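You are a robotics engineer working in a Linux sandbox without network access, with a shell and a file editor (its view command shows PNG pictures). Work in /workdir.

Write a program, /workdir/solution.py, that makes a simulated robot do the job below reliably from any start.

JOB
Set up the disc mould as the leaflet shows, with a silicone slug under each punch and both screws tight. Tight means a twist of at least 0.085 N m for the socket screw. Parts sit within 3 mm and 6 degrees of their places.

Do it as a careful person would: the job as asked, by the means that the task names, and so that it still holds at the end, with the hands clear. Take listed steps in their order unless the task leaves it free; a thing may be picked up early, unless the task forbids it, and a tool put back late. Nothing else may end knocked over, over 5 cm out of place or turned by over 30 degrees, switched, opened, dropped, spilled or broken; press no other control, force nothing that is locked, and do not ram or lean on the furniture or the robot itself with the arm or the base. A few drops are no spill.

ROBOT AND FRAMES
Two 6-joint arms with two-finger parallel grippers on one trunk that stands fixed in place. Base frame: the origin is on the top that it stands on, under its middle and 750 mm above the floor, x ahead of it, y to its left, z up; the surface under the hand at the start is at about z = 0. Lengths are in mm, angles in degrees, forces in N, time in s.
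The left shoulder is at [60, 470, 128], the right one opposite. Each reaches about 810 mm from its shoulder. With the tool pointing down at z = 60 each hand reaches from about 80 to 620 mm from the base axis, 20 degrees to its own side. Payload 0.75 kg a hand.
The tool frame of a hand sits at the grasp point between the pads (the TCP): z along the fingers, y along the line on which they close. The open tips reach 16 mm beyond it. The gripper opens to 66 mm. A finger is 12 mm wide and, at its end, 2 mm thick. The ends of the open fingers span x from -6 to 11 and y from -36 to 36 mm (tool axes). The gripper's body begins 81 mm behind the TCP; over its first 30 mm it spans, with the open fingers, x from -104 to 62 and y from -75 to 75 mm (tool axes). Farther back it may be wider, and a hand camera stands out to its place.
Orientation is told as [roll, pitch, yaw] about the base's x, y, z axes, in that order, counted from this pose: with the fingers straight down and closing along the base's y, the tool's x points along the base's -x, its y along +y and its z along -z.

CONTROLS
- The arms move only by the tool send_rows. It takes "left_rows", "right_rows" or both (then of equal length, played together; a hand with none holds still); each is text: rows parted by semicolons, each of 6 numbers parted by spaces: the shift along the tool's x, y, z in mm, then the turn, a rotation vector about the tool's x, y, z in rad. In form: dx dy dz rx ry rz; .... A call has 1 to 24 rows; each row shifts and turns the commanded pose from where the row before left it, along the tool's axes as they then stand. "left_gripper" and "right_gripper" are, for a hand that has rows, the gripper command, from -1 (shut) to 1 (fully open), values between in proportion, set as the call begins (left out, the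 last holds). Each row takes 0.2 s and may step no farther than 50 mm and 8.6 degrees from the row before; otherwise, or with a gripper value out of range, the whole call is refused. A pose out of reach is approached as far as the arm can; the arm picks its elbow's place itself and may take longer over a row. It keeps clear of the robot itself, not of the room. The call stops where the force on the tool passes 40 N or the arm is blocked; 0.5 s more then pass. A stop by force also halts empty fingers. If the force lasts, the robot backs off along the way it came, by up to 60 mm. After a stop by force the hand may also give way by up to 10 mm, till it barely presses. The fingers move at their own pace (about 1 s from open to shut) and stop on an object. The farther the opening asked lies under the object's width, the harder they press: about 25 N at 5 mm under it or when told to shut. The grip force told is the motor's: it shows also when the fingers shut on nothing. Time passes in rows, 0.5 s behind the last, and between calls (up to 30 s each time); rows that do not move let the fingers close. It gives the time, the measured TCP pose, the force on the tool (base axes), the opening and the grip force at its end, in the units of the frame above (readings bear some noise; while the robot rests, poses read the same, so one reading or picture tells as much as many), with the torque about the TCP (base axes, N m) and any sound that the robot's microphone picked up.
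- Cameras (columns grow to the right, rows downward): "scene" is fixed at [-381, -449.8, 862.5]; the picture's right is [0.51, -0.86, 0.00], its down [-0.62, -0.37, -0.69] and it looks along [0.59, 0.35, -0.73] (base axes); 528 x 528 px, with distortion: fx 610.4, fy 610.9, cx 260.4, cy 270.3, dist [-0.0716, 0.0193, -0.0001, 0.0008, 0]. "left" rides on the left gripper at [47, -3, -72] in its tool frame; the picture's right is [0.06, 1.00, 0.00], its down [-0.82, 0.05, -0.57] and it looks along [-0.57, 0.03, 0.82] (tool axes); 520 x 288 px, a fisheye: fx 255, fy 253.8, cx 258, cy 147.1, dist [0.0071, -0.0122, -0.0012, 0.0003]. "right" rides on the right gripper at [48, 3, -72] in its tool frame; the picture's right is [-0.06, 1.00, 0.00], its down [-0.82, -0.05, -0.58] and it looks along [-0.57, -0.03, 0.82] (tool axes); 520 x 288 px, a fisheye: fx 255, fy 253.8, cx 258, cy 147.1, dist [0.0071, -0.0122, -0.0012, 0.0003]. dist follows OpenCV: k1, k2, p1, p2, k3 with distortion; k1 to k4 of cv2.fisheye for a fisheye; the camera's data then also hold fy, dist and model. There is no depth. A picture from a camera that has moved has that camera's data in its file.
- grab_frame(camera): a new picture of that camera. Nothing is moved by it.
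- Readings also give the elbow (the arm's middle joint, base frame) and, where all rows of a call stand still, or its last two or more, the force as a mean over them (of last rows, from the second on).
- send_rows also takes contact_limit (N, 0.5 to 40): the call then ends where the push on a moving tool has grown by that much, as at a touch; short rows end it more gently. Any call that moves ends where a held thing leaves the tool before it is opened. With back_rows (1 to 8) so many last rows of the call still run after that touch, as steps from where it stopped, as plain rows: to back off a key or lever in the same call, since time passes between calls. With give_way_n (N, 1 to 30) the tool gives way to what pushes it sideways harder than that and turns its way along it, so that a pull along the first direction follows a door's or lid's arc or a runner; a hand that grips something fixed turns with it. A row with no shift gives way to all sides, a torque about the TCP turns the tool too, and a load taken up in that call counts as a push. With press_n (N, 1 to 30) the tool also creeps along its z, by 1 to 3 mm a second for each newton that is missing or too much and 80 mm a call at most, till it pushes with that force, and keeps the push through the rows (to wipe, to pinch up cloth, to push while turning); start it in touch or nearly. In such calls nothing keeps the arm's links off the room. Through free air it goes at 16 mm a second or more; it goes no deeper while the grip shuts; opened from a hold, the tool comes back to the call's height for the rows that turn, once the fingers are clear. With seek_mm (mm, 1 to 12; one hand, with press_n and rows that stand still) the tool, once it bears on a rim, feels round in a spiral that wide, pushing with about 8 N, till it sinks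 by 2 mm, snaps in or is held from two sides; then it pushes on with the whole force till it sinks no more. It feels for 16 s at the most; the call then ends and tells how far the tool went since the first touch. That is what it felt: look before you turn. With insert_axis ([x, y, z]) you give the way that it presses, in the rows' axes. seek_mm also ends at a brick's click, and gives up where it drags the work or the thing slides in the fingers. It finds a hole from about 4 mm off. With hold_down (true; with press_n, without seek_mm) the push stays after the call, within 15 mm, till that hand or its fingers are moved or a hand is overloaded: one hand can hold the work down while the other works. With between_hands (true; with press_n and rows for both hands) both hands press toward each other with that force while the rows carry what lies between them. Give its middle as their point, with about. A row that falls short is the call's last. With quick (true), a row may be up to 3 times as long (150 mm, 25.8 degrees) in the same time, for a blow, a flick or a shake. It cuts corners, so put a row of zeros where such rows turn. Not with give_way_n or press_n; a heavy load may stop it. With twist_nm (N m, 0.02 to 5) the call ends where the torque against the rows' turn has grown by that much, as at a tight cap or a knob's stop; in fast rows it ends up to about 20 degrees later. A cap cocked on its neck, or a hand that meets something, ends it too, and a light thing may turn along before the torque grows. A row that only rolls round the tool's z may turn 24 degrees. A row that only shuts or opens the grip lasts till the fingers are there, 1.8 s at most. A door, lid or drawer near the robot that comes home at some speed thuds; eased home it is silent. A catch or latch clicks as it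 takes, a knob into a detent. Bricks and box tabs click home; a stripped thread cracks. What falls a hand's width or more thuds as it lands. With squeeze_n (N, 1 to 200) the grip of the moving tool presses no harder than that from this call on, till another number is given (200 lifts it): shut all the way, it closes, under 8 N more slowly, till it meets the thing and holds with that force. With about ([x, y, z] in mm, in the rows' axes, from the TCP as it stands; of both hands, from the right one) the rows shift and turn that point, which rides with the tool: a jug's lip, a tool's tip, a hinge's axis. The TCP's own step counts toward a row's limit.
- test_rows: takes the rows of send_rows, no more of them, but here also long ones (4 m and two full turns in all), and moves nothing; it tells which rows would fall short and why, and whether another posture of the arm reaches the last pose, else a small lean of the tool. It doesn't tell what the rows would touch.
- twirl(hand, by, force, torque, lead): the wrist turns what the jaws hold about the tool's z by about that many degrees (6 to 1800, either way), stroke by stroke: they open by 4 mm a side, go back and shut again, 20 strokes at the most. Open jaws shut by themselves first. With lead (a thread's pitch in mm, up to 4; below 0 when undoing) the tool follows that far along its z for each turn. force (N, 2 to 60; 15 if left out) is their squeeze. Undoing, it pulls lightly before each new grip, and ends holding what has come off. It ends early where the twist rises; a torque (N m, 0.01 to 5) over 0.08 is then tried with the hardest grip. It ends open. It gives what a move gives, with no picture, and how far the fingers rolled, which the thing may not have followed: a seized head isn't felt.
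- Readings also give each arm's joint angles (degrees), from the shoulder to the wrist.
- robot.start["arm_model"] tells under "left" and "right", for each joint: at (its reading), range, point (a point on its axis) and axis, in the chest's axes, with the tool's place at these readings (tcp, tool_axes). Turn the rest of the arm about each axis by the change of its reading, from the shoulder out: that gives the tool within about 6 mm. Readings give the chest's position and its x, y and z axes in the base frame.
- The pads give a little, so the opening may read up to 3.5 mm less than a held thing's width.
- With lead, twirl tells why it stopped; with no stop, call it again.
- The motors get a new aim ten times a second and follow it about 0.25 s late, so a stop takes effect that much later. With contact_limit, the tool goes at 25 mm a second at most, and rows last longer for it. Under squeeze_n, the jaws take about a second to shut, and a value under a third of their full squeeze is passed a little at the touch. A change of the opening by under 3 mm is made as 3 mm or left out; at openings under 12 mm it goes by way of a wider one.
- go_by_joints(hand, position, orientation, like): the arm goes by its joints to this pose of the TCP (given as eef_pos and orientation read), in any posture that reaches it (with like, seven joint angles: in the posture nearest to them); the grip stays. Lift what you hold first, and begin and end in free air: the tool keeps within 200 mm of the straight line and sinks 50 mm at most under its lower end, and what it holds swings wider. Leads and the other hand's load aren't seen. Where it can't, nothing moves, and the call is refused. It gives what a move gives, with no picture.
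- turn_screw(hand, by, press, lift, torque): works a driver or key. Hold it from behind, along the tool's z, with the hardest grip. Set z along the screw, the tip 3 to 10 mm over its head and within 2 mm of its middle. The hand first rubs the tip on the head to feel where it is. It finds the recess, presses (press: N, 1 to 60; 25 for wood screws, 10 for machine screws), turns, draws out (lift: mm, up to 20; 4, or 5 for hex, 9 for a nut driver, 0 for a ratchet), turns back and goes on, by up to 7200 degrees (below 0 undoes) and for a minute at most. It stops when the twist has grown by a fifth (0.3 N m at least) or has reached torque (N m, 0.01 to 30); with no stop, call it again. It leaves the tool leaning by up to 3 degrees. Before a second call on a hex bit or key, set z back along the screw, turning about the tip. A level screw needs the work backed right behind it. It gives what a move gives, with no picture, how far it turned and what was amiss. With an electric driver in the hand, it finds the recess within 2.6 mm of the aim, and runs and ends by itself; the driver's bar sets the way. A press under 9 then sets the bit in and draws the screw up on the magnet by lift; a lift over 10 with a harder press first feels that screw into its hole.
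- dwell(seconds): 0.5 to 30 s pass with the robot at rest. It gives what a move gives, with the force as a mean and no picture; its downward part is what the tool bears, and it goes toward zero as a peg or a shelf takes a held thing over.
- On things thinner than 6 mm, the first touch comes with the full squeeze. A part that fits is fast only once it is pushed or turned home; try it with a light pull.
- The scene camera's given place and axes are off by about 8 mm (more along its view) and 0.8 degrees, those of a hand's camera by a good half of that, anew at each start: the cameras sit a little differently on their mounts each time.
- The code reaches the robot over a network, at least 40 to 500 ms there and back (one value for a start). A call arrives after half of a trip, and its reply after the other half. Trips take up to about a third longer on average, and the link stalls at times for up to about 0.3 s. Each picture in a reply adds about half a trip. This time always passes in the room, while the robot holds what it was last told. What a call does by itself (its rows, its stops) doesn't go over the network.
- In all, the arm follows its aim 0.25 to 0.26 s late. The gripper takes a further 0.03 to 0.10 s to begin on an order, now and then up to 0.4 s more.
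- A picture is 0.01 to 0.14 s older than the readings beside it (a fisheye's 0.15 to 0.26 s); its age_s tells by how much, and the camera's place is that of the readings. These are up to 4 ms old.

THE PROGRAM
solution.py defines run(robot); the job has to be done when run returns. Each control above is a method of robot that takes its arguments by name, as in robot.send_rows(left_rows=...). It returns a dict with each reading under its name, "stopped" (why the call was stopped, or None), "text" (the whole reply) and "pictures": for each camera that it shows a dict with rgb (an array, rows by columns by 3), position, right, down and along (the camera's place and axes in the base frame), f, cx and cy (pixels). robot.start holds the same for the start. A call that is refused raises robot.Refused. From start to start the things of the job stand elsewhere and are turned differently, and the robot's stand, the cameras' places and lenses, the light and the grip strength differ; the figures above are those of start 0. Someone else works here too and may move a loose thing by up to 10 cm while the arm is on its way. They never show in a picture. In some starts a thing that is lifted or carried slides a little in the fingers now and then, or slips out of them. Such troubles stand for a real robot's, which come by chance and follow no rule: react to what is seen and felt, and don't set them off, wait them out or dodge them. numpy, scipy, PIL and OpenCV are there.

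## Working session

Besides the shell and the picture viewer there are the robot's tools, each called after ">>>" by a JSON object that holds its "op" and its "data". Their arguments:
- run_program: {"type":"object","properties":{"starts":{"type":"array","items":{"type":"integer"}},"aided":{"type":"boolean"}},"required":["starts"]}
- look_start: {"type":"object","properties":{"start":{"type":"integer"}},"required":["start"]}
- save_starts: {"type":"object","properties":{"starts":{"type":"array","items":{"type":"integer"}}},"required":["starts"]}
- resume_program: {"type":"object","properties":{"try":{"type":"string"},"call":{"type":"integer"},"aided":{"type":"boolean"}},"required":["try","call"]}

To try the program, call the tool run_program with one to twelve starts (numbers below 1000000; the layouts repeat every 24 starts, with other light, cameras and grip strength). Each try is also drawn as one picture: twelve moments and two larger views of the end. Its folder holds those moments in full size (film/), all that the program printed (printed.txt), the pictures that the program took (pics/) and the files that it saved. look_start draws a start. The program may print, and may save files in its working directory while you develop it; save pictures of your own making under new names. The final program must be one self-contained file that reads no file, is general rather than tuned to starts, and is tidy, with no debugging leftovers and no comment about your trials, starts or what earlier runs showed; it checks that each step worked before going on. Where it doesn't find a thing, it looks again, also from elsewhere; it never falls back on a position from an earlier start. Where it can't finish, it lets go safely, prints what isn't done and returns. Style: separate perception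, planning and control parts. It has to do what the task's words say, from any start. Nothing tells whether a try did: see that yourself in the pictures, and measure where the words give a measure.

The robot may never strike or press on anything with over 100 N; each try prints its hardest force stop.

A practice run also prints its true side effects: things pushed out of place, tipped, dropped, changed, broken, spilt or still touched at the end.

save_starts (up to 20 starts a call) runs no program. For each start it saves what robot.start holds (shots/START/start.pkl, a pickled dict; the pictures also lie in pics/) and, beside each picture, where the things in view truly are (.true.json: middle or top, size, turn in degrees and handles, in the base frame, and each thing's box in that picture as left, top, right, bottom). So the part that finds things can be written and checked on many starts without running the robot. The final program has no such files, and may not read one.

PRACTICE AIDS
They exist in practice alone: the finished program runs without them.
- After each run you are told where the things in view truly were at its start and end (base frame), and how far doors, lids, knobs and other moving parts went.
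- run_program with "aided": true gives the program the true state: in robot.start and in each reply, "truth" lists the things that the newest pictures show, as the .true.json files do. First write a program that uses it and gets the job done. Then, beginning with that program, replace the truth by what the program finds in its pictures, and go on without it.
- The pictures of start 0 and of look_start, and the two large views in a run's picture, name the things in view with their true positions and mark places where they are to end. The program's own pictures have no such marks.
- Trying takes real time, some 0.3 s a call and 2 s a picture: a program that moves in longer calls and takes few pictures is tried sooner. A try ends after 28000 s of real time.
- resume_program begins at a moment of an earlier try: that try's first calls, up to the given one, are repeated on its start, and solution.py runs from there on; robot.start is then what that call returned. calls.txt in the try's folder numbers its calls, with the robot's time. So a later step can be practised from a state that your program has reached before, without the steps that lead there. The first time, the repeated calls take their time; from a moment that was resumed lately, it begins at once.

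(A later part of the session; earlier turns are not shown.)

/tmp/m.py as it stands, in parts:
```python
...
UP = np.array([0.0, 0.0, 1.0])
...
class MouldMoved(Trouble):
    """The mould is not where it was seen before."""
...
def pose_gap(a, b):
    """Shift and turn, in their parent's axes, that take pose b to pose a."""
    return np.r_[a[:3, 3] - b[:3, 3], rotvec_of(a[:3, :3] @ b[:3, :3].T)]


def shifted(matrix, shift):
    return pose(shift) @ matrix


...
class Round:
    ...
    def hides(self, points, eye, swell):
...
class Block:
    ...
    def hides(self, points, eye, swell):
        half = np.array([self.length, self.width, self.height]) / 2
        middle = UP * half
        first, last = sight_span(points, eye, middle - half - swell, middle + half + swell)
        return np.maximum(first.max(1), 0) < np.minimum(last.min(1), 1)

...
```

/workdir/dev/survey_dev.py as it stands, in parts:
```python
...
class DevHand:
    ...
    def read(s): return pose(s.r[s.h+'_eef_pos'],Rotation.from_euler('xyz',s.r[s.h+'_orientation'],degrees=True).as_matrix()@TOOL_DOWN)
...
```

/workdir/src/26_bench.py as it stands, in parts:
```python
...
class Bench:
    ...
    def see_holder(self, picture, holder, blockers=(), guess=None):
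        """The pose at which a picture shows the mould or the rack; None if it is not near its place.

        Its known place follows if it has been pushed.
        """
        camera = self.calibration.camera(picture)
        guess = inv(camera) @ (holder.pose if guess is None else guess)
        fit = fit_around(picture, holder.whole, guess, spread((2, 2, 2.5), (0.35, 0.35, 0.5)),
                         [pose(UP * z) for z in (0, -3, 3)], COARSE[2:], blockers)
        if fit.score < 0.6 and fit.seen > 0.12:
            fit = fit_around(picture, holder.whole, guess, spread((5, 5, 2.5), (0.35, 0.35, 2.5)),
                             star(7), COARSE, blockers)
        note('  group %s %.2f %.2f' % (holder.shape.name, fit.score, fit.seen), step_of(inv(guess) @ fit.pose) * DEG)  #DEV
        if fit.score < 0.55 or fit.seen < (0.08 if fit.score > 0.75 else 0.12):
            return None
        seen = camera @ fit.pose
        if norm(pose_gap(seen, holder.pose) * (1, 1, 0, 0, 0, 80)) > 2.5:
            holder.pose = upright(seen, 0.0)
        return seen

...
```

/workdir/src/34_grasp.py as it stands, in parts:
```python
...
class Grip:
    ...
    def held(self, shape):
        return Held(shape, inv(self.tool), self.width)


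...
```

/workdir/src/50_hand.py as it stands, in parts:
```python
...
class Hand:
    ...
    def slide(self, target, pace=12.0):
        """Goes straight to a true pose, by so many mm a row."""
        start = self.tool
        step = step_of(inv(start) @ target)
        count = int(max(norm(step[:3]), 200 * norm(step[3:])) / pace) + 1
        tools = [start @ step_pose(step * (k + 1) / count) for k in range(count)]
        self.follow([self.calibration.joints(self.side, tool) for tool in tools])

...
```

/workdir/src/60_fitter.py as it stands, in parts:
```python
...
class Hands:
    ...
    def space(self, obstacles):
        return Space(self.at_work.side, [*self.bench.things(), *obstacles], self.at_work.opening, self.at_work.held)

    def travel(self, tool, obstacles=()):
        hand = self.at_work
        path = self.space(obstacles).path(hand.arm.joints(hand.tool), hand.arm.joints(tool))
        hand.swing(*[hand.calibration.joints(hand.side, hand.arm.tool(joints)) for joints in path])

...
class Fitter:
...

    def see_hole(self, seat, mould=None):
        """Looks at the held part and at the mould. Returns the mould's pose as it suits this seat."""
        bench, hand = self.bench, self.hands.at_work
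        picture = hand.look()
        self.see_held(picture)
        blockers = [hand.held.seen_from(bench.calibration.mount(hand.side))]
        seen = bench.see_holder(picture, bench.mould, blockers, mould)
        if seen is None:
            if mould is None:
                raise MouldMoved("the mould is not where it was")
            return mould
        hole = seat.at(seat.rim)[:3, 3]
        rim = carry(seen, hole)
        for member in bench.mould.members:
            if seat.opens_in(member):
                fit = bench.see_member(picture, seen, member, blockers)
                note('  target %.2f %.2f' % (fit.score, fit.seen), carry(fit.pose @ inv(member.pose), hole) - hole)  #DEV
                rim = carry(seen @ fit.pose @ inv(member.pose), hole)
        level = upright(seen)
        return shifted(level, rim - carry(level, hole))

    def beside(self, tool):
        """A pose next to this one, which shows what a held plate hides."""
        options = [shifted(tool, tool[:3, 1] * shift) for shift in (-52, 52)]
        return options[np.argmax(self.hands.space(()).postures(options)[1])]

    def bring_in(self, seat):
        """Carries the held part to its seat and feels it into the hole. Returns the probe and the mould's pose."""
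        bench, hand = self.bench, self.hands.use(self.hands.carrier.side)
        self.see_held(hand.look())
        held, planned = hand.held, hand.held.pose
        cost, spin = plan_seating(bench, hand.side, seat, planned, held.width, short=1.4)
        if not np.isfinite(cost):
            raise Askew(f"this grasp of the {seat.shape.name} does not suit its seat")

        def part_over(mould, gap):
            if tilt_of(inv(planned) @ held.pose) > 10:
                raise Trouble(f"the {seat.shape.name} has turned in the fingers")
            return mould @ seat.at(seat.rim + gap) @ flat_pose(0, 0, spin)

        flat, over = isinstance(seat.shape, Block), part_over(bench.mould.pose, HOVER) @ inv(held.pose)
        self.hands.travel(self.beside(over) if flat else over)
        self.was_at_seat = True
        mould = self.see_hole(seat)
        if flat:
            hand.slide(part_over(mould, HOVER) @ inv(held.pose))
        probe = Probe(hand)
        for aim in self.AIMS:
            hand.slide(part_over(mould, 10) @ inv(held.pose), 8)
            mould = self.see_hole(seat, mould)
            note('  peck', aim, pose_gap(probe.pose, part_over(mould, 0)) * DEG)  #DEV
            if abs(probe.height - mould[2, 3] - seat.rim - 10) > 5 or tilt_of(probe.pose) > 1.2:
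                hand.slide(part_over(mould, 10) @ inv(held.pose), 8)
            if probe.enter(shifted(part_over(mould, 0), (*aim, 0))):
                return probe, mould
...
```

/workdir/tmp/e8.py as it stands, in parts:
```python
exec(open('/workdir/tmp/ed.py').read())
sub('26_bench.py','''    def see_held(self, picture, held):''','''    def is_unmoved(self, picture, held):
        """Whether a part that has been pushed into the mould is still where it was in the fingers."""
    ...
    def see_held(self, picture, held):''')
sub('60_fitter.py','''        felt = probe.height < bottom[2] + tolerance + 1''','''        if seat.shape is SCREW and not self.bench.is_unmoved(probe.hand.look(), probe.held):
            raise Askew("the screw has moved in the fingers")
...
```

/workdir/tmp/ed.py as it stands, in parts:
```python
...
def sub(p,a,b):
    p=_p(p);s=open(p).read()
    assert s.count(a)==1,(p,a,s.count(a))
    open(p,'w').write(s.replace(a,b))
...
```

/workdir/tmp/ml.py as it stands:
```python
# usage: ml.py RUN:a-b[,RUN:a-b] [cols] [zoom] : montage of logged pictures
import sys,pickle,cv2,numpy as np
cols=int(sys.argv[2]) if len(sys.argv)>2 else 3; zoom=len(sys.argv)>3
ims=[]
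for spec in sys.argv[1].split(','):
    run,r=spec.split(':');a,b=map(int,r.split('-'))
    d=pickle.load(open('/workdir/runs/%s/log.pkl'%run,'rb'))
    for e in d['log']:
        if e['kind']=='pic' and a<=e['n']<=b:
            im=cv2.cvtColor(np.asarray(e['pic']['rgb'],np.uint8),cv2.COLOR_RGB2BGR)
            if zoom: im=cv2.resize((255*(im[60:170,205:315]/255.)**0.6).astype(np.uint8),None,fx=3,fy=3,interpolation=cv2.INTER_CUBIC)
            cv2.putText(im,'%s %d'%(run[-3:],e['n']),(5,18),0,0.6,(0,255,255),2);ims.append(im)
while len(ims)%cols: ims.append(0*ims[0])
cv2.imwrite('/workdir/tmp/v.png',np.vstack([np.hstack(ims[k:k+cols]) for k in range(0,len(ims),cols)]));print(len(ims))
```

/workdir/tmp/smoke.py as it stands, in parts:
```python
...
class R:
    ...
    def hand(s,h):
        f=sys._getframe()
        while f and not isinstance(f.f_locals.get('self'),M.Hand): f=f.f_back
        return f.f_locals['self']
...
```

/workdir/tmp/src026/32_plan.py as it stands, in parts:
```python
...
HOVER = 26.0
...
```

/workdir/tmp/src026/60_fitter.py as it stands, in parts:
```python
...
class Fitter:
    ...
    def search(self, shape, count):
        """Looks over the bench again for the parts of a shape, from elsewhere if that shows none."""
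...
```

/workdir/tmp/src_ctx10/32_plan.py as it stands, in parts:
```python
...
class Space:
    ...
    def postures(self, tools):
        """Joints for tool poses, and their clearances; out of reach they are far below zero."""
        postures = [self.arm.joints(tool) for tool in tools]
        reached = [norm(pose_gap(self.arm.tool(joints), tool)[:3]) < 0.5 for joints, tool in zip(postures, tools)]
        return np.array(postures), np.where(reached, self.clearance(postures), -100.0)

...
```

>>> {"op": "run_program", "data": {"starts": [81,101,104,106,109,111], "aided": true}}

```text
start 81: the program ran to its end; ended at 1075 s after 788 calls; force stops 0; side effects: none; picture: runs/043_start81/film.png
truly, at the start (base frame, mm): mould bolster middle [165.0, -73.0, 14.0], turned -124.0 degrees; cavity insert middle [67.0, 128.0, 20.0], turned -96.0 degrees; silicone slug middle [301.0, -155.0, 6.0], turned -110.0 degrees; brass punch middle [151.0, -212.0, 14.0], turned -89.0 degrees; cavity insert middle [-4.0, 205.0, 20.0], turned -111.0 degrees; silicone slug middle [134.0, -317.0, 6.0], turned -121.0 degrees; brass punch middle [43.0, -307.0, 14.0], turned -78.0 degrees; cavity insert middle [49.0, 290.0, 20.0], turned -100.0 degrees; silicone slug middle [200.0, -240.0, 6.0], turned -98.0 degrees; brass punch middle [122.0, -262.0, 14.0], turned -101.0 degrees; retainer plate middle [151.0, 209.0, 6.0], turned -107.0 degrees; press plate middle [259.0, 199.0, 6.0], turned -102.0 degrees; guide pillar middle [279.0, -335.0, 44.0], turned -87.0 degrees; guide pillar middle [282.0, -385.0, 44.0], turned -87.0 degrees; stem thermometer middle [285.0, -443.0, 28.0], turned -87.0 degrees; socket screw middle [274.0, -245.0, 26.0], turned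 -87.0 degrees
truly, at the end (base frame, mm): mould bolster middle [165.0, -73.0, 14.0], turned -124.0 degrees; cavity insert middle [192.0, -34.0, 30.0], turned -99.0 degrees; silicone slug middle [301.0, -155.0, 6.0], turned -110.0 degrees; brass punch middle [151.0, -212.0, 14.0], turned -89.0 degrees; cavity insert middle [152.0, -93.0, 30.0], turned -159.0 degrees; silicone slug middle [134.0, -317.0, 6.0], turned -121.0 degrees; brass punch middle [43.0, -307.0, 14.0], turned -78.0 degrees; cavity insert middle [172.0, -63.0, 30.0], turned -107.0 degrees; silicone slug middle [200.0, -240.0, 6.0], turned -98.0 degrees; brass punch middle [122.0, -262.0, 14.0], turned -101.0 degrees; retainer plate middle [172.0, -63.0, 34.0], turned -124.0 degrees; press plate middle [259.0, 199.0, 6.0], turned -102.0 degrees; guide pillar middle [221.0, -14.0, 50.0], turned -76.0 degrees; guide pillar middle [227.0, -159.0, 6.0], turned 135.0 degrees; stem thermometer middle [285.0, -443.0, 28.0], turned -87.0 degrees; socket screw middle [199.0, 0.0, 39.0], turned -64.0 degrees
7:DROP 7:FORCED CORNER 18:DROP 18:FORCED CORNER 18:mould is not where it  18:mould is not where it  18:mould is not where it  18:mould is not where it  18:mould is not where it  18:mould is not where it  18:mould is not where it  END

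start 101: the program ran to its end; ended at 1831 s after 884 calls; force stops 0; side effects: none; picture: runs/043_start101/film.png
truly, at the start (base frame, mm): mould bolster middle [213.0, -67.0, 14.0], turned -90.0 degrees; cavity insert middle [22.0, 91.0, 20.0], turned -124.0 degrees; silicone slug middle [145.0, -238.0, 6.0], turned -62.0 degrees; brass punch middle [103.0, -121.0, 14.0], turned -52.0 degrees; cavity insert middle [-11.0, 182.0, 20.0], turned -65.0 degrees; silicone slug middle [221.0, -193.0, 6.0], turned -94.0 degrees; brass punch middle [134.0, -293.0, 14.0], turned -110.0 degrees; cavity insert middle [52.0, 248.0, 20.0], turned -63.0 degrees; silicone slug middle [243.0, -278.0, 6.0], turned -123.0 degrees; brass punch middle [82.0, -339.0, 14.0], turned -85.0 degrees; retainer plate middle [160.0, 132.0, 6.0], turned -77.0 degrees; press plate middle [295.0, 213.0, 6.0], turned -67.0 degrees; guide pillar middle [295.0, -250.0, 44.0], turned -88.0 degrees; guide pillar middle [297.0, -300.0, 44.0], turned -88.0 degrees; stem thermometer middle [299.0, -358.0, 28.0], turned -88.0 degrees; socket screw middle [292.0, -160.0, 26.0], turned -88.0 degrees
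truly, at the end (base frame, mm): mould bolster middle [213.0, -67.0, 14.0], turned -90.0 degrees; cavity insert middle [213.0, -19.0, 30.0], turned -124.0 degrees; silicone slug middle [145.0, -238.0, 6.0], turned -62.0 degrees; brass punch middle [103.0, -121.0, 14.0], turned -52.0 degrees; cavity insert middle [213.0, -91.0, 30.0], turned -29.0 degrees; brass punch middle [134.0, -293.0, 14.0], turned -110.0 degrees; cavity insert middle [213.0, -55.0, 30.0], turned -51.0 degrees; brass punch middle [82.0, -339.0, 14.0], turned -85.0 degrees; retainer plate middle [214.0, -55.0, 34.0], turned -90.0 degrees; press plate middle [295.0, 213.0, 6.0], turned -67.0 degrees; guide pillar middle [226.0, 13.0, 50.0], turned -73.0 degrees; guide pillar middle [200.0, -122.0, 50.0], turned -152.0 degrees; stem thermometer middle [299.0, -358.0, 28.0], turned -88.0 degrees; pin holder middle [296.0, -260.0, 13.0], turned -88.0 degrees; leaflet middle [500.0, -109.0, 133.0], turned -80.0 degrees; stock carton middle [547.0, 411.0, 50.0], turned -93.0 degrees
7:DROP 7:FORCED CORNER 7:no grasp suits screw 7:no grasp suits screw 7:there is no room to ge 7:no grasp suits screw 7:there is no room to ge 7:screw is not where it  7:screw is not where it  END 18:DROP 18:FORCED CORNER

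start 104: the program ran to its end; ended at 1234 s after 773 calls; force stops 0; side effects: none; picture: runs/043_start104/film.png
truly, at the start (base frame, mm): mould bolster middle [166.0, 29.0, 14.0], turned -88.0 degrees; cavity insert middle [72.0, 83.0, 20.0], turned -127.0 degrees; silicone slug middle [159.0, -158.0, 6.0], turned -95.0 degrees; brass punch middle [117.0, -122.0, 14.0], turned -71.0 degrees; cavity insert middle [67.0, 200.0, 20.0], turned -122.0 degrees; silicone slug middle [141.0, -219.0, 6.0], turned -97.0 degrees; brass punch middle [196.0, -113.0, 14.0], turned -75.0 degrees; cavity insert middle [59.0, 322.0, 20.0], turned -52.0 degrees; silicone slug middle [95.0, -170.0, 6.0], turned -93.0 degrees; brass punch middle [99.0, -269.0, 14.0], turned -71.0 degrees; retainer plate middle [135.0, 280.0, 6.0], turned -94.0 degrees; press plate middle [252.0, 267.0, 6.0], turned -92.0 degrees; guide pillar middle [297.0, -271.0, 44.0], turned -91.0 degrees; guide pillar middle [296.0, -321.0, 44.0], turned -91.0 degrees; stem thermometer middle [295.0, -379.0, 28.0], turned -91.0 degrees; socket screw middle [298.0, -181.0, 26.0], turned -91.0 degrees
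truly, at the end (base frame, mm): mould bolster middle [165.0, 28.0, 14.0], turned -88.0 degrees; cavity insert middle [166.0, 4.0, 30.0], turned -110.0 degrees; silicone slug middle [159.0, -158.0, 6.0], turned -94.0 degrees; brass punch middle [117.0, -122.0, 14.0], turned -71.0 degrees; cavity insert middle [165.0, 40.0, 30.0], turned -99.0 degrees; silicone slug middle [141.0, -219.0, 6.0], turned -97.0 degrees; brass punch middle [196.0, -113.0, 14.0], turned -74.0 degrees; cavity insert middle [163.0, 76.0, 30.0], turned -30.0 degrees; silicone slug middle [95.0, -170.0, 6.0], turned -93.0 degrees; brass punch middle [99.0, -269.0, 14.0], turned -71.0 degrees; retainer plate middle [165.0, 40.0, 34.0], turned -87.0 degrees; press plate middle [252.0, 267.0, 6.0], turned -92.0 degrees; guide pillar middle [155.0, -28.0, 50.0], turned -150.0 degrees; guide pillar middle [175.0, 109.0, 50.0], turned -55.0 degrees; stem thermometer middle [295.0, -379.0, 28.0], turned -91.0 degrees; socket screw middle [150.0, 108.0, 39.0], turned -75.0 degrees
2:insert is not where it 7:DROP 7:FORCED CORNER 18:DROP 18:FORCED CORNER 18:right arm was stopped  18:fingers have missed pi 18:right arm was stopped  18:pillar is not where it

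start 106: the program ran to its end; ended at 888 s after 673 calls; force stops 0; side effects: none; picture: runs/043_start106/film.png
truly, at the start (base frame, mm): mould bolster middle [165.0, -27.0, 14.0], turned -94.0 degrees; cavity insert middle [83.0, 37.0, 20.0], turned -94.0 degrees; silicone slug middle [108.0, -243.0, 6.0], turned -56.0 degrees; brass punch middle [77.0, -150.0, 14.0], turned -115.0 degrees; cavity insert middle [78.0, 195.0, 20.0], turned -130.0 degrees; silicone slug middle [214.0, -180.0, 6.0], turned -64.0 degrees; brass punch middle [162.0, -187.0, 14.0], turned -100.0 degrees; cavity insert middle [20.0, 269.0, 20.0], turned -74.0 degrees; silicone slug middle [195.0, -268.0, 6.0], turned -64.0 degrees; brass punch middle [1.0, -274.0, 14.0], turned -73.0 degrees; retainer plate middle [151.0, 174.0, 6.0], turned -85.0 degrees; press plate middle [271.0, 194.0, 6.0], turned -88.0 degrees; guide pillar middle [282.0, -322.0, 44.0], turned -88.0 degrees; guide pillar middle [284.0, -372.0, 44.0], turned -88.0 degrees; stem thermometer middle [286.0, -430.0, 28.0], turned -88.0 degrees; socket screw middle [279.0, -232.0, 26.0], turned -88.0 degrees
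truly, at the end (base frame, mm): mould bolster middle [165.0, -27.0, 14.0], turned -94.0 degrees; cavity insert middle [168.0, 21.0, 30.0], turned -52.0 degrees; silicone slug middle [108.0, -243.0, 6.0], turned -56.0 degrees; brass punch middle [77.0, -150.0, 14.0], turned -115.0 degrees; cavity insert middle [166.0, -15.0, 30.0], turned -121.0 degrees; silicone slug middle [214.0, -180.0, 6.0], turned -64.0 degrees; brass punch middle [162.0, -187.0, 14.0], turned -100.0 degrees; cavity insert middle [164.0, -51.0, 30.0], turned -47.0 degrees; silicone slug middle [195.0, -268.0, 6.0], turned -64.0 degrees; brass punch middle [1.0, -274.0, 14.0], turned -73.0 degrees; retainer plate middle [166.0, -14.0, 34.0], turned -94.0 degrees; press plate middle [271.0, 194.0, 6.0], turned -88.0 degrees; guide pillar middle [183.0, 52.0, 50.0], turned -77.0 degrees; guide pillar middle [149.0, -82.0, 50.0], turned 100.0 degrees; stem thermometer middle [286.0, -430.0, 28.0], turned -88.0 degrees; socket screw middle [157.0, 54.0, 39.0], turned -53.0 degrees
7:DROP 7:FORCED CORNER 18:DROP 18:FORCED CORNER 18:pillar is not where it

start 109: the program ran to its end; ended at 1872 s after 938 calls; force stops 0; side effects: none; picture: runs/043_start109/film.png
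truly, at the start (base frame, mm): mould bolster middle [150.0, -20.0, 14.0], turned -114.0 degrees; cavity insert middle [28.0, 109.0, 20.0], turned -67.0 degrees; silicone slug middle [293.0, -98.0, 6.0], turned -81.0 degrees; brass punch middle [44.0, -88.0, 14.0], turned -92.0 degrees; cavity insert middle [-12.0, 171.0, 20.0], turned -117.0 degrees; silicone slug middle [234.0, -234.0, 6.0], turned -95.0 degrees; brass punch middle [77.0, -255.0, 14.0], turned -93.0 degrees; cavity insert middle [115.0, 337.0, 20.0], turned -126.0 degrees; silicone slug middle [147.0, -164.0, 6.0], turned -111.0 degrees; brass punch middle [116.0, -301.0, 14.0], turned -68.0 degrees; retainer plate middle [127.0, 214.0, 6.0], turned -101.0 degrees; press plate middle [223.0, 227.0, 6.0], turned -85.0 degrees; guide pillar middle [290.0, -266.0, 44.0], turned -94.0 degrees; guide pillar middle [286.0, -316.0, 44.0], turned -94.0 degrees; stem thermometer middle [281.0, -374.0, 28.0], turned -94.0 degrees; socket screw middle [297.0, -177.0, 26.0], turned -94.0 degrees
truly, at the end (base frame, mm): mould bolster middle [150.0, -20.0, 14.0], turned -114.0 degrees; cavity insert middle [154.0, -9.0, 30.0], turned -89.0 degrees; silicone slug middle [314.0, -96.0, 6.0], turned -81.0 degrees; brass punch middle [44.0, -88.0, 14.0], turned -92.0 degrees; cavity insert middle [140.0, -42.0, 30.0], turned -96.0 degrees; silicone slug middle [234.0, -234.0, 6.0], turned -95.0 degrees; brass punch middle [77.0, -255.0, 14.0], turned -93.0 degrees; cavity insert middle [169.0, 24.0, 30.0], turned -134.0 degrees; silicone slug middle [147.0, -164.0, 6.0], turned -111.0 degrees; brass punch middle [116.0, -301.0, 14.0], turned -68.0 degrees; retainer plate middle [155.0, -9.0, 34.0], turned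 -114.0 degrees; press plate middle [223.0, 227.0, 6.0], turned -85.0 degrees; guide pillar middle [194.0, 48.0, 50.0], turned -71.0 degrees; guide pillar middle [115.0, -65.0, 50.0], turned -103.0 degrees; stem thermometer middle [281.0, -374.0, 28.0], turned -95.0 degrees; socket screw middle [101.0, -30.0, 4.0], turned 0.0 degrees
7:DROP 7:FORCED CORNER 7:no grasp suits screw 7:there is no room to ge 7:no grasp suits screw 7:there is no room to ge 7:no screw is in sight 7:screw is not home 7:no screw is in sight END 18:DROP 18:FORCED CORNER

start 111: the program ran to its end; ended at 1028 s after 600 calls; force stops 0; side effects: none; picture: runs/043_start111/film.png
truly, at the start (base frame, mm): mould bolster middle [111.0, -19.0, 14.0], turned -92.0 degrees; cavity insert middle [4.0, 131.0, 20.0], turned -103.0 degrees; silicone slug middle [162.0, -186.0, 6.0], turned -67.0 degrees; brass punch middle [-3.0, -159.0, 14.0], turned -87.0 degrees; cavity insert middle [31.0, 220.0, 20.0], turned -61.0 degrees; silicone slug middle [122.0, -243.0, 6.0], turned -107.0 degrees; brass punch middle [74.0, -215.0, 14.0], turned -84.0 degrees; cavity insert middle [-56.0, 181.0, 20.0], turned -124.0 degrees; silicone slug middle [64.0, -294.0, 6.0], turned -98.0 degrees; brass punch middle [109.0, -340.0, 14.0], turned -72.0 degrees; retainer plate middle [152.0, 207.0, 6.0], turned -101.0 degrees; press plate middle [250.0, 226.0, 6.0], turned -91.0 degrees; guide pillar middle [227.0, -220.0, 44.0], turned -84.0 degrees; guide pillar middle [233.0, -270.0, 44.0], turned -84.0 degrees; stem thermometer middle [238.0, -327.0, 28.0], turned -84.0 degrees; socket screw middle [218.0, -130.0, 26.0], turned -84.0 degrees
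truly, at the end (base frame, mm): mould bolster middle [111.0, -19.0, 14.0], turned -92.0 degrees; cavity insert middle [113.0, 30.0, 30.0], turned -134.0 degrees; silicone slug middle [162.0, -186.0, 6.0], turned -67.0 degrees; brass punch middle [-3.0, -159.0, 14.0], turned -87.0 degrees; cavity insert middle [112.0, -6.0, 30.0], turned -34.0 degrees; silicone slug middle [122.0, -243.0, 6.0], turned -107.0 degrees; brass punch middle [74.0, -215.0, 14.0], turned -84.0 degrees; cavity insert middle [110.0, -43.0, 30.0], turned -81.0 degrees; silicone slug middle [64.0, -294.0, 6.0], turned -98.0 degrees; brass punch middle [109.0, -340.0, 14.0], turned -72.0 degrees; retainer plate middle [112.0, -7.0, 34.0], turned -92.0 degrees; press plate middle [250.0, 226.0, 6.0], turned -91.0 degrees; guide pillar middle [128.0, 61.0, 50.0], turned -56.0 degrees; guide pillar middle [96.0, -74.0, 50.0], turned -87.0 degrees; stem thermometer middle [238.0, -327.0, 28.0], turned -84.0 degrees; socket screw middle [122.0, -75.0, 39.0], turned 164.0 degrees
1:insert is not where it 7:DROP 7:FORCED CORNER 18:DROP 18:FORCED CORNER
```

```bash
cd /workdir/runs; for s in 81 101 104 109; do echo "--- $s"; grep -E "TROUBLE|FORCED|take (screw|pillar)|shove|near|put down" 043_start$s/notes.txt | cut -c1-150 | head -34; done
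```

```text
--- 81
 251  take screw right 0 45 9.3 27.3 look [ 271.06 -245.9    13.  ] 0
 283  take screw right 0 60 9.3 27.3 look [ 273.64 -287.82   13.  ] 0
 298 FORCED DROP screw 3.9667736748899642 [211.05 -70.84   2.42]
 301 TROUBLE Trouble DROP 
 320 near screw [212. -81.  68.] 4 (array([216.68, -84.49,   4.07]), 83)
 320 TROUBLE Cornered FORCED CORNER 
 322  shove screw right [216.68 -84.49   4.07] [202.73 -85.46   2.5 ] [263.81 -67.54   2.5 ] 20
 346 near screw [217. -84.   4.] 4 (array([270.33, -65.86,   4.07]), 83)
 346  take screw right -32 180 9.3 27.3 look [264.76 -54.22   2.48] 83
 396  take pillar right 0 60 11.7 29.7 look [ 276.56 -335.23    4.  ] 0
 440  take pillar right 0 15 11.7 29.7 look [ 279.63 -385.13    4.  ] 0
 459 FORCED DROP pillar 6.034195267073983 [133.59 -33.01   3.59]
 462 TROUBLE Trouble DROP 
 481 near pillar [104. -41.  99.] 4 (array([ 89.48, -45.4 ,   5.85]), 90)
 481 TROUBLE Cornered FORCED CORNER 
 485  shove pillar left [ 89.48 -45.4    5.85] [ 84.69 -59.77   2.5 ] [ 89.55 -20.22   2.5 ] 20
 508 near pillar [ 89. -45.   6.] 4 (array([ 86.43, -12.15,   5.85]), 90)
 508  take pillar right -48 168 11.7 29.7 look [ 49.17 -25.71   5.85] 90
 529 TROUBLE MouldMoved the mould is not where it was 
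 566 TROUBLE MouldMoved the mould is not where it was 
 600 TROUBLE MouldMoved the mould is not where it was 
 634 TROUBLE MouldMoved the mould is not where it was 
 668 TROUBLE MouldMoved the mould is not where it was 
 702 TROUBLE MouldMoved the mould is not where it was 
 736 TROUBLE MouldMoved the mould is not where it was 
 770 TROUBLE MouldMoved the mould is not where it was 
 772  put down [ 191.96 -188.04    5.85] 90 -45
--- 101
 240  take screw right 0 45 9.3 27.3 look [ 294.88 -201.66   13.  ] 0
 277  take screw right 0 60 9.3 27.3 look [ 293.5  -159.68   13.  ] 0
 294 FORCED DROP screw 8.367186120243275 [ 258.07 -136.28    3.58]
 297 TROUBLE Trouble DROP 
 316 near screw [ 260. -126.   70.] 4 (array([ 268.72, -124.53,    4.07]), 83)
 316 TROUBLE Cornered FORCED CORNER 
 320  shove screw left [ 268.72 -124.53    4.07] [ 261.84 -113.44    3.13] [ 299.24 -123.18    3.13] 35
 343 near screw [ 269. -125.    4.] 4 (array([ 274.47, -133.23,    4.07]), 83)
 343 TROUBLE Cornered no grasp suits the screw 
 347  shove screw left [ 274.47 -133.23    4.07] [ 297.94 -131.06    3.13] [ 259.46 -134.63    3.13] 35
 370 near screw [ 274. -133.    4.] 4 (array([ 261.2 , -135.49,    4.07]), 83)
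 370 TROUBLE Cornered no grasp suits the screw 
 372 TROUBLE Trouble there is no room to get at the screw 
 387 near screw [ 261. -135.    4.] 4 (array([ 260.97, -135.48,    4.07]), 83)
 387 TROUBLE Cornered no grasp suits the screw 
 389 TROUBLE Trouble there is no room to get at the screw 
 404 near screw [ 261. -135.    4.] 4 (array([ 261.39, -135.43,    4.07]), 83)
 441  take screw right 0 60 9.3 27.3 look [ 293.5  -159.68   13.  ] 0
 445 TROUBLE Absent the screw is not where it was 
 463 near screw [ 293. -160.   26.] 4 (array([ 261.2 , -135.59,    4.07]), 83)
 500 near screw [ -11. -214.   13.] 4 None
 513  take screw right 0 45 9.3 27.3 look [ 294.88 -201.66   13.  ] 0
 517 TROUBLE Absent the screw is not where it was 
 535 near screw [ 295. -202.   26.] 4 (array([ 261.19, -135.57,    4.07]), 83)
 572 near screw [ 297. -267.   28.] 4 None
 587 near screw [ 42. -44.   6.] 4 None
 630 near screw [163. 411.  11.] 4 None
 643 near screw [287. 547.   8.] 4 None
 680 near screw [ 302. -321.   31.] 4 None
 693  take screw right 0 15 9.3 27.3 look [ 293.5  -159.68   13.  ] 0
 697 TROUBLE Absent the screw is not where it was 
 701  take pillar right 0 60 11.7 29.7 look [ 296.45 -249.13    4.  ] 0
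 744  take pillar right 0 45 11.7 29.7 look [ 298.09 -299.1     4.  ] 0
 761 FORCED DROP pillar 1.8748581847768833 [173.76 -91.59   3.46]
--- 104
 146 TROUBLE Absent the insert is not where it was 
 164 near insert [ 66. 200.  20.] 4 (array([-10.87, 251.64,  19.8 ]), 0)
 281  take screw right 8 45 9.3 27.3 look [ 295.94 -182.01   13.  ] 0
 326  take screw right 0 45 9.3 27.3 look [ 295.21 -224.     13.  ] 0
 343 FORCED DROP screw 7.300855126840531 [208.1  -15.06   2.79]
 346 TROUBLE Trouble DROP 
 365 near screw [216. -21.  68.] 4 (array([221.75, -24.21,   4.07]), 83)
 365 TROUBLE Cornered FORCED CORNER 
 369  shove screw left [221.75 -24.21   4.07] [208.32 -31.56   2.5 ] [244.28  20.96   2.5 ] 20
 392 near screw [222. -24.   4.] 4 (array([249.54,  25.88,   4.07]), 83)
 392  take screw right -40 180 9.3 27.3 look [237.17  29.56   2.48] 83
 425  take pillar right 8 45 11.7 29.7 look [ 293.5  -321.49    4.  ] 0
 476  take pillar right 0 45 11.7 29.7 look [ 294.37 -271.49    4.  ] 0
 493 FORCED DROP pillar 3.499117082159813 [120.43  79.04   4.04]
 496 TROUBLE Trouble DROP 
 517 near pillar [120.  50.  98.] 4 (array([108.4 ,  33.45,   5.85]), 90)
 517 TROUBLE Cornered FORCED CORNER 
 519  shove pillar left [108.4   33.45   5.85] [107.05 -16.19   2.5 ] [92.46 47.    2.5 ] 0
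 543 near pillar [108.  33.   6.] 4 (array([108.65,  81.55,   5.85]), 90)
 545  take pillar right 96 -12 11.7 20.7 look [96.4  43.84  5.85] 90
 556 TROUBLE Askew this grasp of the pillar does not suit its seat 
 558  put down [ 258.3  -190.26    5.85] 90 96
 569  take pillar right -48 180 11.7 29.7 look [ 258.42 -188.16    5.85] 90
 585 TROUBLE Trouble the right arm was stopped in row 7 (right hand): the held thing left the tool; the commanded pose is now the measured one 
 604 near pillar [ 203. -171.   49.] 4 (array([ 187.23, -162.62,    5.85]), 90)
 604  take pillar right -48 180 11.7 29.7 look [ 226.28 -169.51    5.85] 90
 619 TROUBLE Absent the fingers have missed the pillar 
 638 near pillar [ 187. -163.    6.] 4 (array([ 207.28, -168.97,    5.85]), 90)
 638  take pillar right -48 180 11.7 29.7 look [ 245.4  -179.9     5.85] 90
 651 TROUBLE Trouble the right arm was stopped in row 7 (right hand): the held thing left the tool; the commanded pose is now the measured one 
 670 near pillar [ 191. -163.   47.] 4 (array([ 199.16, -129.55,    5.85]), 90)
 670  take pillar right -90 180 11.7 29.7 look [ 237.28 -140.48    5.85] 90
 674 TROUBLE Absent the pillar is not where it was 
 692 near pillar [ 199. -130.    6.] 4 (array([ 199.41, -129.3 ,    5.85]), 90)
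--- 109
 238  take screw right 0 45 9.3 27.3 look [ 296.23 -217.48   13.  ] 0
 302  take screw right 0 45 9.3 27.3 look [ 299.   -175.57   13.  ] 0
 320 FORCED DROP screw 5.099151088293041 [107.84 -14.13   3.61]
 323 TROUBLE Trouble DROP 
 343 near screw [111.  -2.  69.] 4 (array([108.41,   0.81,   4.07]), 83)
 343 TROUBLE Cornered FORCED CORNER 
 345  shove screw right [108.41   0.81   4.07] [112.2   24.26   3.13] [ 83.48 -32.54   3.13] 0
 371 near screw [108.   1.   4.] 4 (array([102.51, -29.8 ,   4.07]), 83)
 371 TROUBLE Cornered no grasp suits the screw 
 373 TROUBLE Trouble there is no room to get at the screw 
 393 near screw [103. -30.   4.] 4 (array([103.01, -29.82,   4.07]), 83)
 393 TROUBLE Cornered no grasp suits the screw 
 395 TROUBLE Trouble there is no room to get at the screw 
 410 near screw [103. -30.   4.] 4 (array([102.76, -29.69,   4.07]), 83)
 447 near screw [  26. -247.   13.] 4 None
 460 near screw [ 300. -175.   28.] 4 None
 499 near screw [455. 375.  37.] 4 None
 512 near screw [214. 509.  10.] 4 None
 549 near screw [ 287. -331.   33.] 4 None
 563 near screw [ 110. -123.    7.] 4 (array([101.05, -31.39,   6.88]), 109)
 563 TROUBLE Absent no screw is in sight 
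 577 TROUBLE Trouble the screw is not home 
 616 near screw [200. -31.  10.] 4 (array([102.71, -30.01,   3.84]), 97)
 629 near screw [172. -76.   5.] 4 (array([102.67, -30.06,   4.07]), 83)
 670 near screw [381. -82.   5.] 4 None
 683 near screw [378. -44.   4.] 4 None
 718 near screw [ 52. -40.  13.] 4 (array([103.45, -29.46,   4.07]), 83)
 731 near screw [  -3. -241.   13.] 4 None
 731 TROUBLE Absent no screw is in sight 
 745 TROUBLE Trouble the screw is not home 
 749  take pillar right 0 60 11.7 29.7 look [ 293.09 -264.88    4.  ] 0
 793  take pillar right 0 30 11.7 29.7 look [ 289.78 -314.77    4.  ] 0
 809 FORCED DROP pillar 5.627773541454502 [200.04 -35.     4.72]
 812 TROUBLE Trouble DROP 
```

```bash
cd /workdir/runs && sed -n '/shove pillar/,$p' 043_start81/notes.txt | cut -c1-170 | head -50
```

```text
 485  shove pillar left [ 89.48 -45.4    5.85] [ 84.69 -59.77   2.5 ] [ 89.55 -20.22   2.5 ] 20
 489 gleam 0.55 [ 87.22 -47.66   5.85]
 493 == set in the pillar at (56.0, -13.0) 
 508 gleam 0.56 [ 86.43 -12.15   5.85]
 508 near pillar [ 89. -45.   6.] 4 (array([ 86.43, -12.15,   5.85]), 90)
 508  take pillar right -48 168 11.7 29.7 look [ 49.17 -25.71   5.85] 90
 513 gleam 0.53 [ 82.05 -14.41   5.85]
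 515 gleam 0.53 [ 81.2  -15.     5.85]
 524   shut 10.6 30.2 [-0.98 -0.81 -0.18]
 526   held 0.32 0.72 [-0.01  0.13  0.05 -0.18 -1.48 -0.23] slid 0.65 [-0.66  0.75  3.51 -0.42  5.09  0.31] 10.6 ADOPT
 529   held 0.59 0.66 [-0.66  0.3  -0.14 -0.47 -1.55 -0.4 ] slid 0.62 [-2.82  0.12  3.31 -1.09 -6.34 -1.74] 10.6 
 529   group bolster 0.77 0.07 [-0.63 -0.46  1.24 -0.16 -0.1  -0.02]
 529 TROUBLE MouldMoved the mould is not where it was 
 529 == set in the pillar at (56.0, -13.0) recover
 560 == set in the pillar at (56.0, -13.0) 
 563   held 0.60 0.63 [-0.48  0.65 -0.24 -0.92 -1.51 -0.71] slid 0.56 [ 2.29 -0.4   4.5   1.05 10.16  1.01] 10.6 
 566   held 0.61 0.66 [-0.81  0.42 -0.25 -0.44 -1.94 -0.23] slid 0.57 [-2.99  0.12  3.61 -1.06 -6.68 -1.69] 10.6 
 566   group bolster 0.82 0.06 [-0.56 -0.57  1.67 -0.16 -0.07  0.04]
 566 TROUBLE MouldMoved the mould is not where it was 
 566 == set in the pillar at (56.0, -13.0) recover
 594 == set in the pillar at (56.0, -13.0) 
 597   held 0.55 0.66 [-0.18  0.16 -0.33  0.14 -0.71  0.35] slid 0.63 [-2.5  -0.    4.35 -0.55 -7.26 -1.07] 10.6 
 600   held 0.60 0.64 [-0.77  0.31 -0.14 -0.11 -1.6   0.13] slid 0.83 [-1.24  0.46 -1.61 -0.65 -4.35  0.06] 10.6 
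 600   group bolster 0.72 0.07 [-0.85 -0.7   1.39 -0.13 -0.1  -0.18]
 600 TROUBLE MouldMoved the mould is not where it was 
 600 == set in the pillar at (56.0, -13.0) recover
 628 == set in the pillar at (56.0, -13.0) 
 631   held 0.61 0.64 [-0.43  0.6  -0.39 -0.66 -1.29 -0.38] slid 0.64 [-2.39  0.04  4.22 -0.48 -7.12 -0.81] 10.6 
 634   held 0.69 0.66 [-1.11  0.45 -0.41 -0.31 -2.71 -0.04] slid 0.85 [-1.25  0.47 -1.55 -0.58 -4.2   0.21] 10.6 
 634   group bolster 0.79 0.06 [ 0.29 -0.64  0.18  0.02 -0.01 -0.11]
 634 TROUBLE MouldMoved the mould is not where it was 
 634 == set in the pillar at (56.0, -13.0) recover
 662 == set in the pillar at (56.0, -13.0) 
 665   held 0.61 0.63 [-0.25  0.61 -0.37 -0.6  -0.66 -0.28] slid 0.62 [-1.73 -0.03  2.94 -0.4  -6.56 -0.88] 10.6 
 668   held 0.69 0.68 [-1.18  0.45 -0.41 -0.27 -2.8   0.03] slid 0.83 [-1.31  0.47 -1.34 -0.57 -4.01  0.25] 10.6 
 668   group bolster 0.80 0.06 [-0.68 -0.38  0.79 -0.17 -0.1   0.01]
 668 TROUBLE MouldMoved the mould is not where it was 
 668 == set in the pillar at (56.0, -13.0) recover
 696 == set in the pillar at (56.0, -13.0) 
 699   held 0.61 0.66 [-1.01  0.52 -0.35 -0.38 -2.26 -0.06] slid 0.61 [-1.41  0.01  2.45 -0.39 -6.2  -0.73] 10.6 
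 702   held 0.68 0.66 [-1.07  0.44 -0.36 -0.21 -2.28  0.09] slid 0.67 [-3.04 -0.06  4.45 -0.38 -5.91 -0.92] 10.6 
 702   group bolster 0.84 0.06 [-0.12 -0.43  0.46 -0.12 -0.02 -0.07]
 702 TROUBLE MouldMoved the mould is not where it was 
 702 == set in the pillar at (56.0, -13.0) recover
 730 == set in the pillar at (56.0, -13.0) 
 733   held 0.65 0.66 [-1.17  0.47 -0.42 -0.28 -2.55  0.03] slid 0.69 [-2.95 -0.01  3.53 -0.36 -5.33 -0.74] 10.6 
 736   held 0.65 0.64 [-0.91  0.48 -0.27 -0.31 -1.59  0.01] slid 0.70 [-3.55 -0.1   5.6  -0.29 -7.18 -0.86] 10.6 
 736   group bolster 0.78 0.06 [ 0.05 -0.53  0.7  -0.14 -0.01  0.03]
 736 TROUBLE MouldMoved the mould is not where it was 
 736 == set in the pillar at (56.0, -13.0) recover
```

```bash
cd /workdir && python tmp/ml.py 043_start81:526-529 2 1 >/dev/null 2>&1; cat > tmp/seen.py <<'E'
import glob,re,numpy as np
v=[]
for p in glob.glob('/workdir/runs/0[34][0-9]_*/notes.txt'):
    L=open(p).read().split('\n')
    for i,l in enumerate(L):
        m=re.search(r'group (\w+) ([\d.]+) ([\d.]+)',l)
        if m and float(m[3])<0.125: v.append((p.split('/')[3],l[:110]))
print(len(v))
import collections
c=collections.defaultdict(list)
for p,l in v: c[p].append(l)
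for p in sorted(c)[-40:]: print(p,len(c[p]),c[p][0])
E
python tmp/seen.py
```

```text
171
037_start63 3  318   group bolster 0.00 0.00 [ 0.  0.  0. -0.  0. -0.]
037_start64 2  224   group bolster 0.00 0.00 [-0.  0.  0.  0. -0.  0.]
038_start65 2  257   group bolster 0.00 0.00 [ 0. -0.  0. -0.  0.  0.]
038_start66 1  218   group bolster 0.00 0.00 [ 0. -0.  0.  0. -0. -0.]
038_start67 1  239   group bolster 0.00 0.00 [ 0.  0. -0.  0. -0.  0.]
038_start68 2  216   group bolster 0.00 0.00 [-0.  0.  0. -0.  0.  0.]
038_start69 1  227   group bolster 0.00 0.00 [ 0.  0.  0.  0. -0. -0.]
038_start70 2  240   group bolster 0.00 0.00 [ 0.  0.  0.  0. -0.  0.]
038_start71 3  252   group bolster 0.00 0.00 [-0. -0.  0. -0.  0.  0.]
038_start72 2  279   group bolster 0.00 0.00 [-0. -0.  0. -0. -0. -0.]
038_start73 2  221   group bolster 0.00 0.00 [ 0.  0.  0.  0.  0. -0.]
038_start74 2  241   group bolster 0.00 0.00 [ 0.  0.  0.  0. -0. -0.]
038_start75 2  628   group bolster 0.00 0.00 [ 0.  0.  0. -0. -0.  0.]
038_start76 2  224   group bolster 0.00 0.00 [-0.  0.  0. -0.  0. -0.]
041_start101 1  251   group bolster 0.00 0.00 [ 0. -0.  0.  0. -0. -0.]
041_start102 1  267   group bolster 0.00 0.00 [-0.  0.  0. -0. -0.  0.]
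041_start103 1  313   group bolster 0.00 0.00 [-0.  0.  0. -0.  0.  0.]
041_start104 1  254   group bolster 0.00 0.00 [-0.  0.  0. -0.  0. -0.]
041_start105 1  262   group bolster 0.00 0.00 [-0. -0.  0. -0.  0.  0.]
041_start106 1  292   group bolster 0.00 0.00 [ 0. -0.  0. -0.  0.  0.]
041_start107 1  273   group bolster 0.00 0.00 [-0.  0.  0.  0. -0. -0.]
041_start108 1  289   group bolster 0.00 0.00 [ 0.  0.  0.  0. -0. -0.]
041_start109 1  294   group bolster 0.00 0.00 [ 0. -0.  0. -0.  0. -0.]
041_start110 1  281   group bolster 0.00 0.00 [ 0.  0. -0.  0. -0.  0.]
041_start111 1  313   group bolster 0.00 0.00 [-0.  0.  0.  0.  0.  0.]
041_start81 1  313   group bolster 0.00 0.00 [ 0. -0.  0. -0.  0.  0.]
042_start101 4  215   group bolster 0.00 0.00 [ 0. -0.  0. -0.  0.  0.]
042_start104 4  307   group bolster 0.00 0.00 [ 0.  0. -0.  0. -0.  0.]
042_start106 3  234   group bolster 0.00 0.00 [ 0.  0.  0. -0. -0.  0.]
042_start107 2  212   group bolster 0.00 0.00 [ 0.  0.  0. -0.  0.  0.]
042_start108 1  221   group bolster 0.00 0.00 [ 0. -0. -0.  0. -0. -0.]
042_start109 1  274   group bolster 0.00 0.00 [-0. -0.  0. -0.  0.  0.]
042_start111 12  216   group bolster 0.00 0.00 [ 0.  0.  0.  0. -0. -0.]
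042_start81 4  232   group bolster 0.00 0.00 [-0.  0.  0.  0. -0.  0.]
043_start101 1  218   group bolster 0.00 0.00 [ 0.  0.  0. -0.  0. -0.]
043_start104 3  258   group bolster 0.00 0.00 [ 0. -0.  0. -0.  0.  0.]
043_start106 2  221   group bolster 0.00 0.00 [-0. -0.  0. -0.  0.  0.]
043_start109 1  216   group bolster 0.00 0.00 [ 0. -0.  0.  0. -0. -0.]
043_start111 3  235   group bolster 0.00 0.00 [ 0.  0.  0.  0. -0. -0.]
043_start81 9  227   group bolster 0.00 0.00 [ 0.  0.  0.  0. -0.  0.]
```

View /workdir/tmp/v.png

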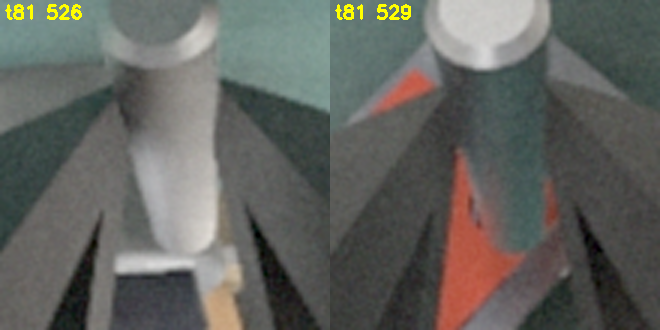

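```bash
cd /workdir && sed -i 's/if m and float(m\[3\])<0.125/if m and 0<float(m[3])<0.125/' tmp/seen.py && python tmp/seen.py
```

```text
32
033_start19 3 1782   group bolster 0.83 0.12 [-0.25 -0.2  -1.2  -0.4  -0.33 -0.21]
038_start71 1 1091   group bolster 0.83 0.12 [-0.98  0.8   1.04 -0.42 -0.02 -0.3 ]
042_start101 3  513   group bolster 0.88 0.11 [-0.07 -0.86  1.98  0.34  0.08 -0.47]
042_start106 2  560   group bolster 0.76 0.09 [-0.02  0.25  1.68 -0.1  -0.16  0.13]
042_start107 1  928   group bolster 0.85 0.07 [-0.14  0.35 -0.26 -0.25 -0.41 -0.38]
042_start111 7  670   group bolster 0.87 0.11 [-1.12 -0.37  0.54  0.13 -0.06  0.08]
042_start81 2  619   group bolster 0.77 0.10 [-0.98 -0.47  1.41 -0.1  -0.19  0.03]
043_start104 2  740   group bolster 0.93 0.11 [-0.07 -0.8   0.2  -0.06 -0.11  0.33]
043_start106 1  640   group bolster 0.93 0.12 [-1.3  -0.01  0.91  0.04 -0.15  0.3 ]
043_start111 2  566   group bolster 0.93 0.09 [ 0.96  0.03 -0.13  0.02  0.01  0.11]
043_start81 8  529   group bolster 0.77 0.07 [-0.63 -0.46  1.24 -0.16 -0.1  -0.02]
```

```bash
cd /workdir && python - <<'E'
exec(open('/workdir/tmp/ed.py').read())
sub('26_bench.py',"fit.seen < (0.08 if fit.score > 0.75 else 0.12)","fit.seen < (0.05 if fit.score > 0.7 else 0.12)")
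sub('60_fitter.py','''        """Looks at the held part and at the mould. Returns the mould's pose as it suits this seat."""''','''        """Looks at the held part and at the mould. Returns the mould's pose as it suits this seat, or the guess."""''')
sub('60_fitter.py','''    def see_hole(self, seat, mould=None):''','''    def see_hole(self, seat, guess=None):''')
sub('60_fitter.py','''        seen = bench.see_holder(picture, bench.mould, blockers, mould)
        if seen is None:
            if mould is None:
                raise MouldMoved("the mould is not where it was")
            return mould
''','''        seen = bench.see_holder(picture, bench.mould, blockers, guess)
        if seen is None:
            return guess
''')
sub('60_fitter.py','''    def beside(self, tool):
        """A pose next to this one, which shows what a held plate hides."""
        options = [shifted(tool, tool[:3, 1] * shift) for shift in (-52, 52)]
        return options[np.argmax(self.hands.space(()).postures(options)[1])]
''','''    def beside(self, tool):
        """A pose next to this one, which shows what the held part hides."""
        options = [shifted(tool, tool[:3, 1] * shift) for shift in (-52, 52)]
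        return options[np.argmax(self.hands.space(()).postures(options)[1])]

    def find_hole(self, seat, over):
        """The mould's pose, seen from the tool's pose over a seat or, where that shows too little, from beside it."""
        first = self.beside(over) if isinstance(seat.shape, Block) else over
        for tool in (first, self.beside(shifted(over, UP * HOVER))):
            self.hands.travel(tool)
            self.was_at_seat = True
            mould = self.see_hole(seat)
            if mould is not None:
                return mould
        raise MouldMoved("the mould is not where it was")
''')
sub('60_fitter.py','''        flat, over = isinstance(seat.shape, Block), part_over(bench.mould.pose, HOVER) @ inv(held.pose)
        self.hands.travel(self.beside(over) if flat else over)
        self.was_at_seat = True
        mould = self.see_hole(seat)
        if flat:
            hand.slide(part_over(mould, HOVER) @ inv(held.pose))
''','''        mould = self.find_hole(seat, part_over(bench.mould.pose, HOVER) @ inv(held.pose))
        over = part_over(mould, HOVER) @ inv(held.pose)
        if norm(pose_gap(over, hand.tool)[:3]) > HOVER:
            hand.slide(over)
''')
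E
cat src/32_plan.py | sed -n 1,94p
```

```text
# ======================================================================================================
# Planning: clearances and paths
# ======================================================================================================

# Balls (x, y, z, radius) that cover the gripper, in the tool's frame; a finger's y counts from the half opening.
FINGER_BALLS = np.array([(0.5, 1, 14.5, 1.8), (6.5, 1, 14.5, 1.8), (-1, 2.5, 8, 3), (7, 2.5, 8, 3), (-3, 4.5, 0, 4.5),
                         (7, 4.5, 0, 4.5), (-5, 7, -10, 7), (8, 7, -10, 7), (-9, 11, -25, 11), (8, 11, -25, 11),
                         (-12, 13, -45, 16), (12, 13, -45, 16), (0, 13, -62, 20)], float)
BODY_BALLS = np.array([(0, y, -85, 26) for y in (-62, -31, 0, 31, 62)]
                      + [(x, y, z, 30) for x, z in ((-95, -117), (-68, -122)) for y in (-10, 10)]
                      + [(-35, 0, -115, 32), (48, 0, -82, 19), (0, 0, -120, 40), (0, 0, -160, 40), (0, 0, -200, 42)],
                      float)
LINK_RADIUS = 38.0
SIDE_WALL = -585.0   # the least y that is free, beside the right arm
MOST_OVERHANG = {"left": 150.0, "right": 48.0}


class Space:
    """The room that one hand has among obstacles, with its fingers so far open and perhaps a thing in them."""

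    def __init__(self, side, obstacles, opening, held=None):
        self.side, self.arm = side, Arm(side)
        self.obstacles = [*obstacles, *MAST, ARM_FEET[side]]
        fingers = FINGER_BALLS + (0, opening / 2, 0, 0)
        self.balls = np.vstack([fingers, fingers * (1, -1, 1, 1), BODY_BALLS])
        if held is not None:
            skin = carry(held.pose, held.shape.skin())
            self.balls = np.vstack([self.balls, np.c_[skin, np.full(len(skin), 4.0)]])

    def clearance(self, postures):
        """For each posture, the least gap to anything. Past a joint limit it is below zero."""
        centres, limits = [], []
        for joints in postures:
            _, points, tool = self.arm.chain(joints)
            forearm = points[2] + np.linspace(0, 0.85, 6)[:, None] * (points[4] - points[2])
            centres.append(np.vstack([carry(tool, self.balls[:, :3]), forearm]))
            limits.append(min(5 * self.arm.margin(joints), MOST_OVERHANG[self.side] - self.arm.overhang(joints)))
        centres, radii = np.array(centres), np.r_[self.balls[:, 3], np.full(6, LINK_RADIUS)]
        gaps = np.minimum(centres[..., 2] + np.where(radii > 10, 0, 6), centres[..., 1] - SIDE_WALL)
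        flat = centres.reshape(-1, 3)
        for thing in self.obstacles:
            gaps = np.minimum(gaps, thing.shape.distance(carry(inv(thing.pose), flat)).reshape(gaps.shape))
        limits = np.array(limits)
        return np.minimum((gaps - radii).min(1), np.where(limits < 0, limits, np.inf))

    def postures(self, tools):
        """Joints for tool poses, and their clearances; out of reach they are far below zero."""
        postures = [self.arm.joints(tool) for tool in tools]
        reached = [norm(pose_gap(self.arm.tool(joints), tool)[:3]) < 0.5 for joints, tool in zip(postures, tools)]
        return np.array(postures), np.where(reached, self.clearance(postures), -100.0)

    def passable(self, start, end, slack):
        """Whether the way keeps its distance; near its ends, as much as these ends have will do."""
        count = int(np.abs((end - start) / (3, 3, 3, 8, 6, 10)).max()) + 3
        gaps = self.clearance(np.linspace(start, end, count))
        steps = np.arange(count)
        return np.all(gaps >= np.minimum(slack, np.minimum(gaps[0] + 2 * steps, gaps[-1] + 2 * steps[::-1]) - 1.5))

    def stations(self, start, end):
        """Postures that a path from start to end may go by, the shortest detours first."""
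        over = [self.arm.joints(shifted(self.arm.tool(joints), shift + UP * rise))
                for joints in (start, (start + end) / 2, end) for rise in (35, 80, 130)
                for shift in [0 * UP, *ring(0, 0, 0, 0.8 * rise, 6)[0]]]
        high = [np.array([waist, shoulder, elbow, 0, pitch, roll])
                for waist in (start[0], (start[0] + end[0]) / 2, end[0], 40, 65)
                for shoulder, elbow, pitch in ((-8, 100, 105), (-8, 85, 110), (5, 85, 100))
                for roll in (start[5], (start[5] + end[5]) / 2, end[5])]
        options = np.array(over + high)
        options = options[self.clearance(options) > 20]
        return sorted(options, key=lambda via: effort(start, via) + effort(via, end))

    def path(self, start, end):
        """Stations in joint space after the start."""
        for slack in (20.0, 8.0):
            if self.passable(start, end, slack):
                return [end]
            stations = self.stations(start, end)
            outward, inward = [], []
            for via in stations:
                leaves, arrives = self.passable(start, via, slack), self.passable(via, end, slack)
                if leaves and arrives:
                    return [via, end]
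                outward += [via] * bool(leaves)
                inward += [via] * bool(arrives)
            for first, second in sorted(itertools.product(outward[:12], inward[:12]), key=lambda pair: effort(*pair)):
                if self.passable(first, second, slack):
                    return [first, second, end]
        raise Trouble(f"the {self.side} arm finds no free way")


def effort(start, end):
    return norm((end - start) * (1, 1, 1, 0.4, 0.5, 0.15))
```

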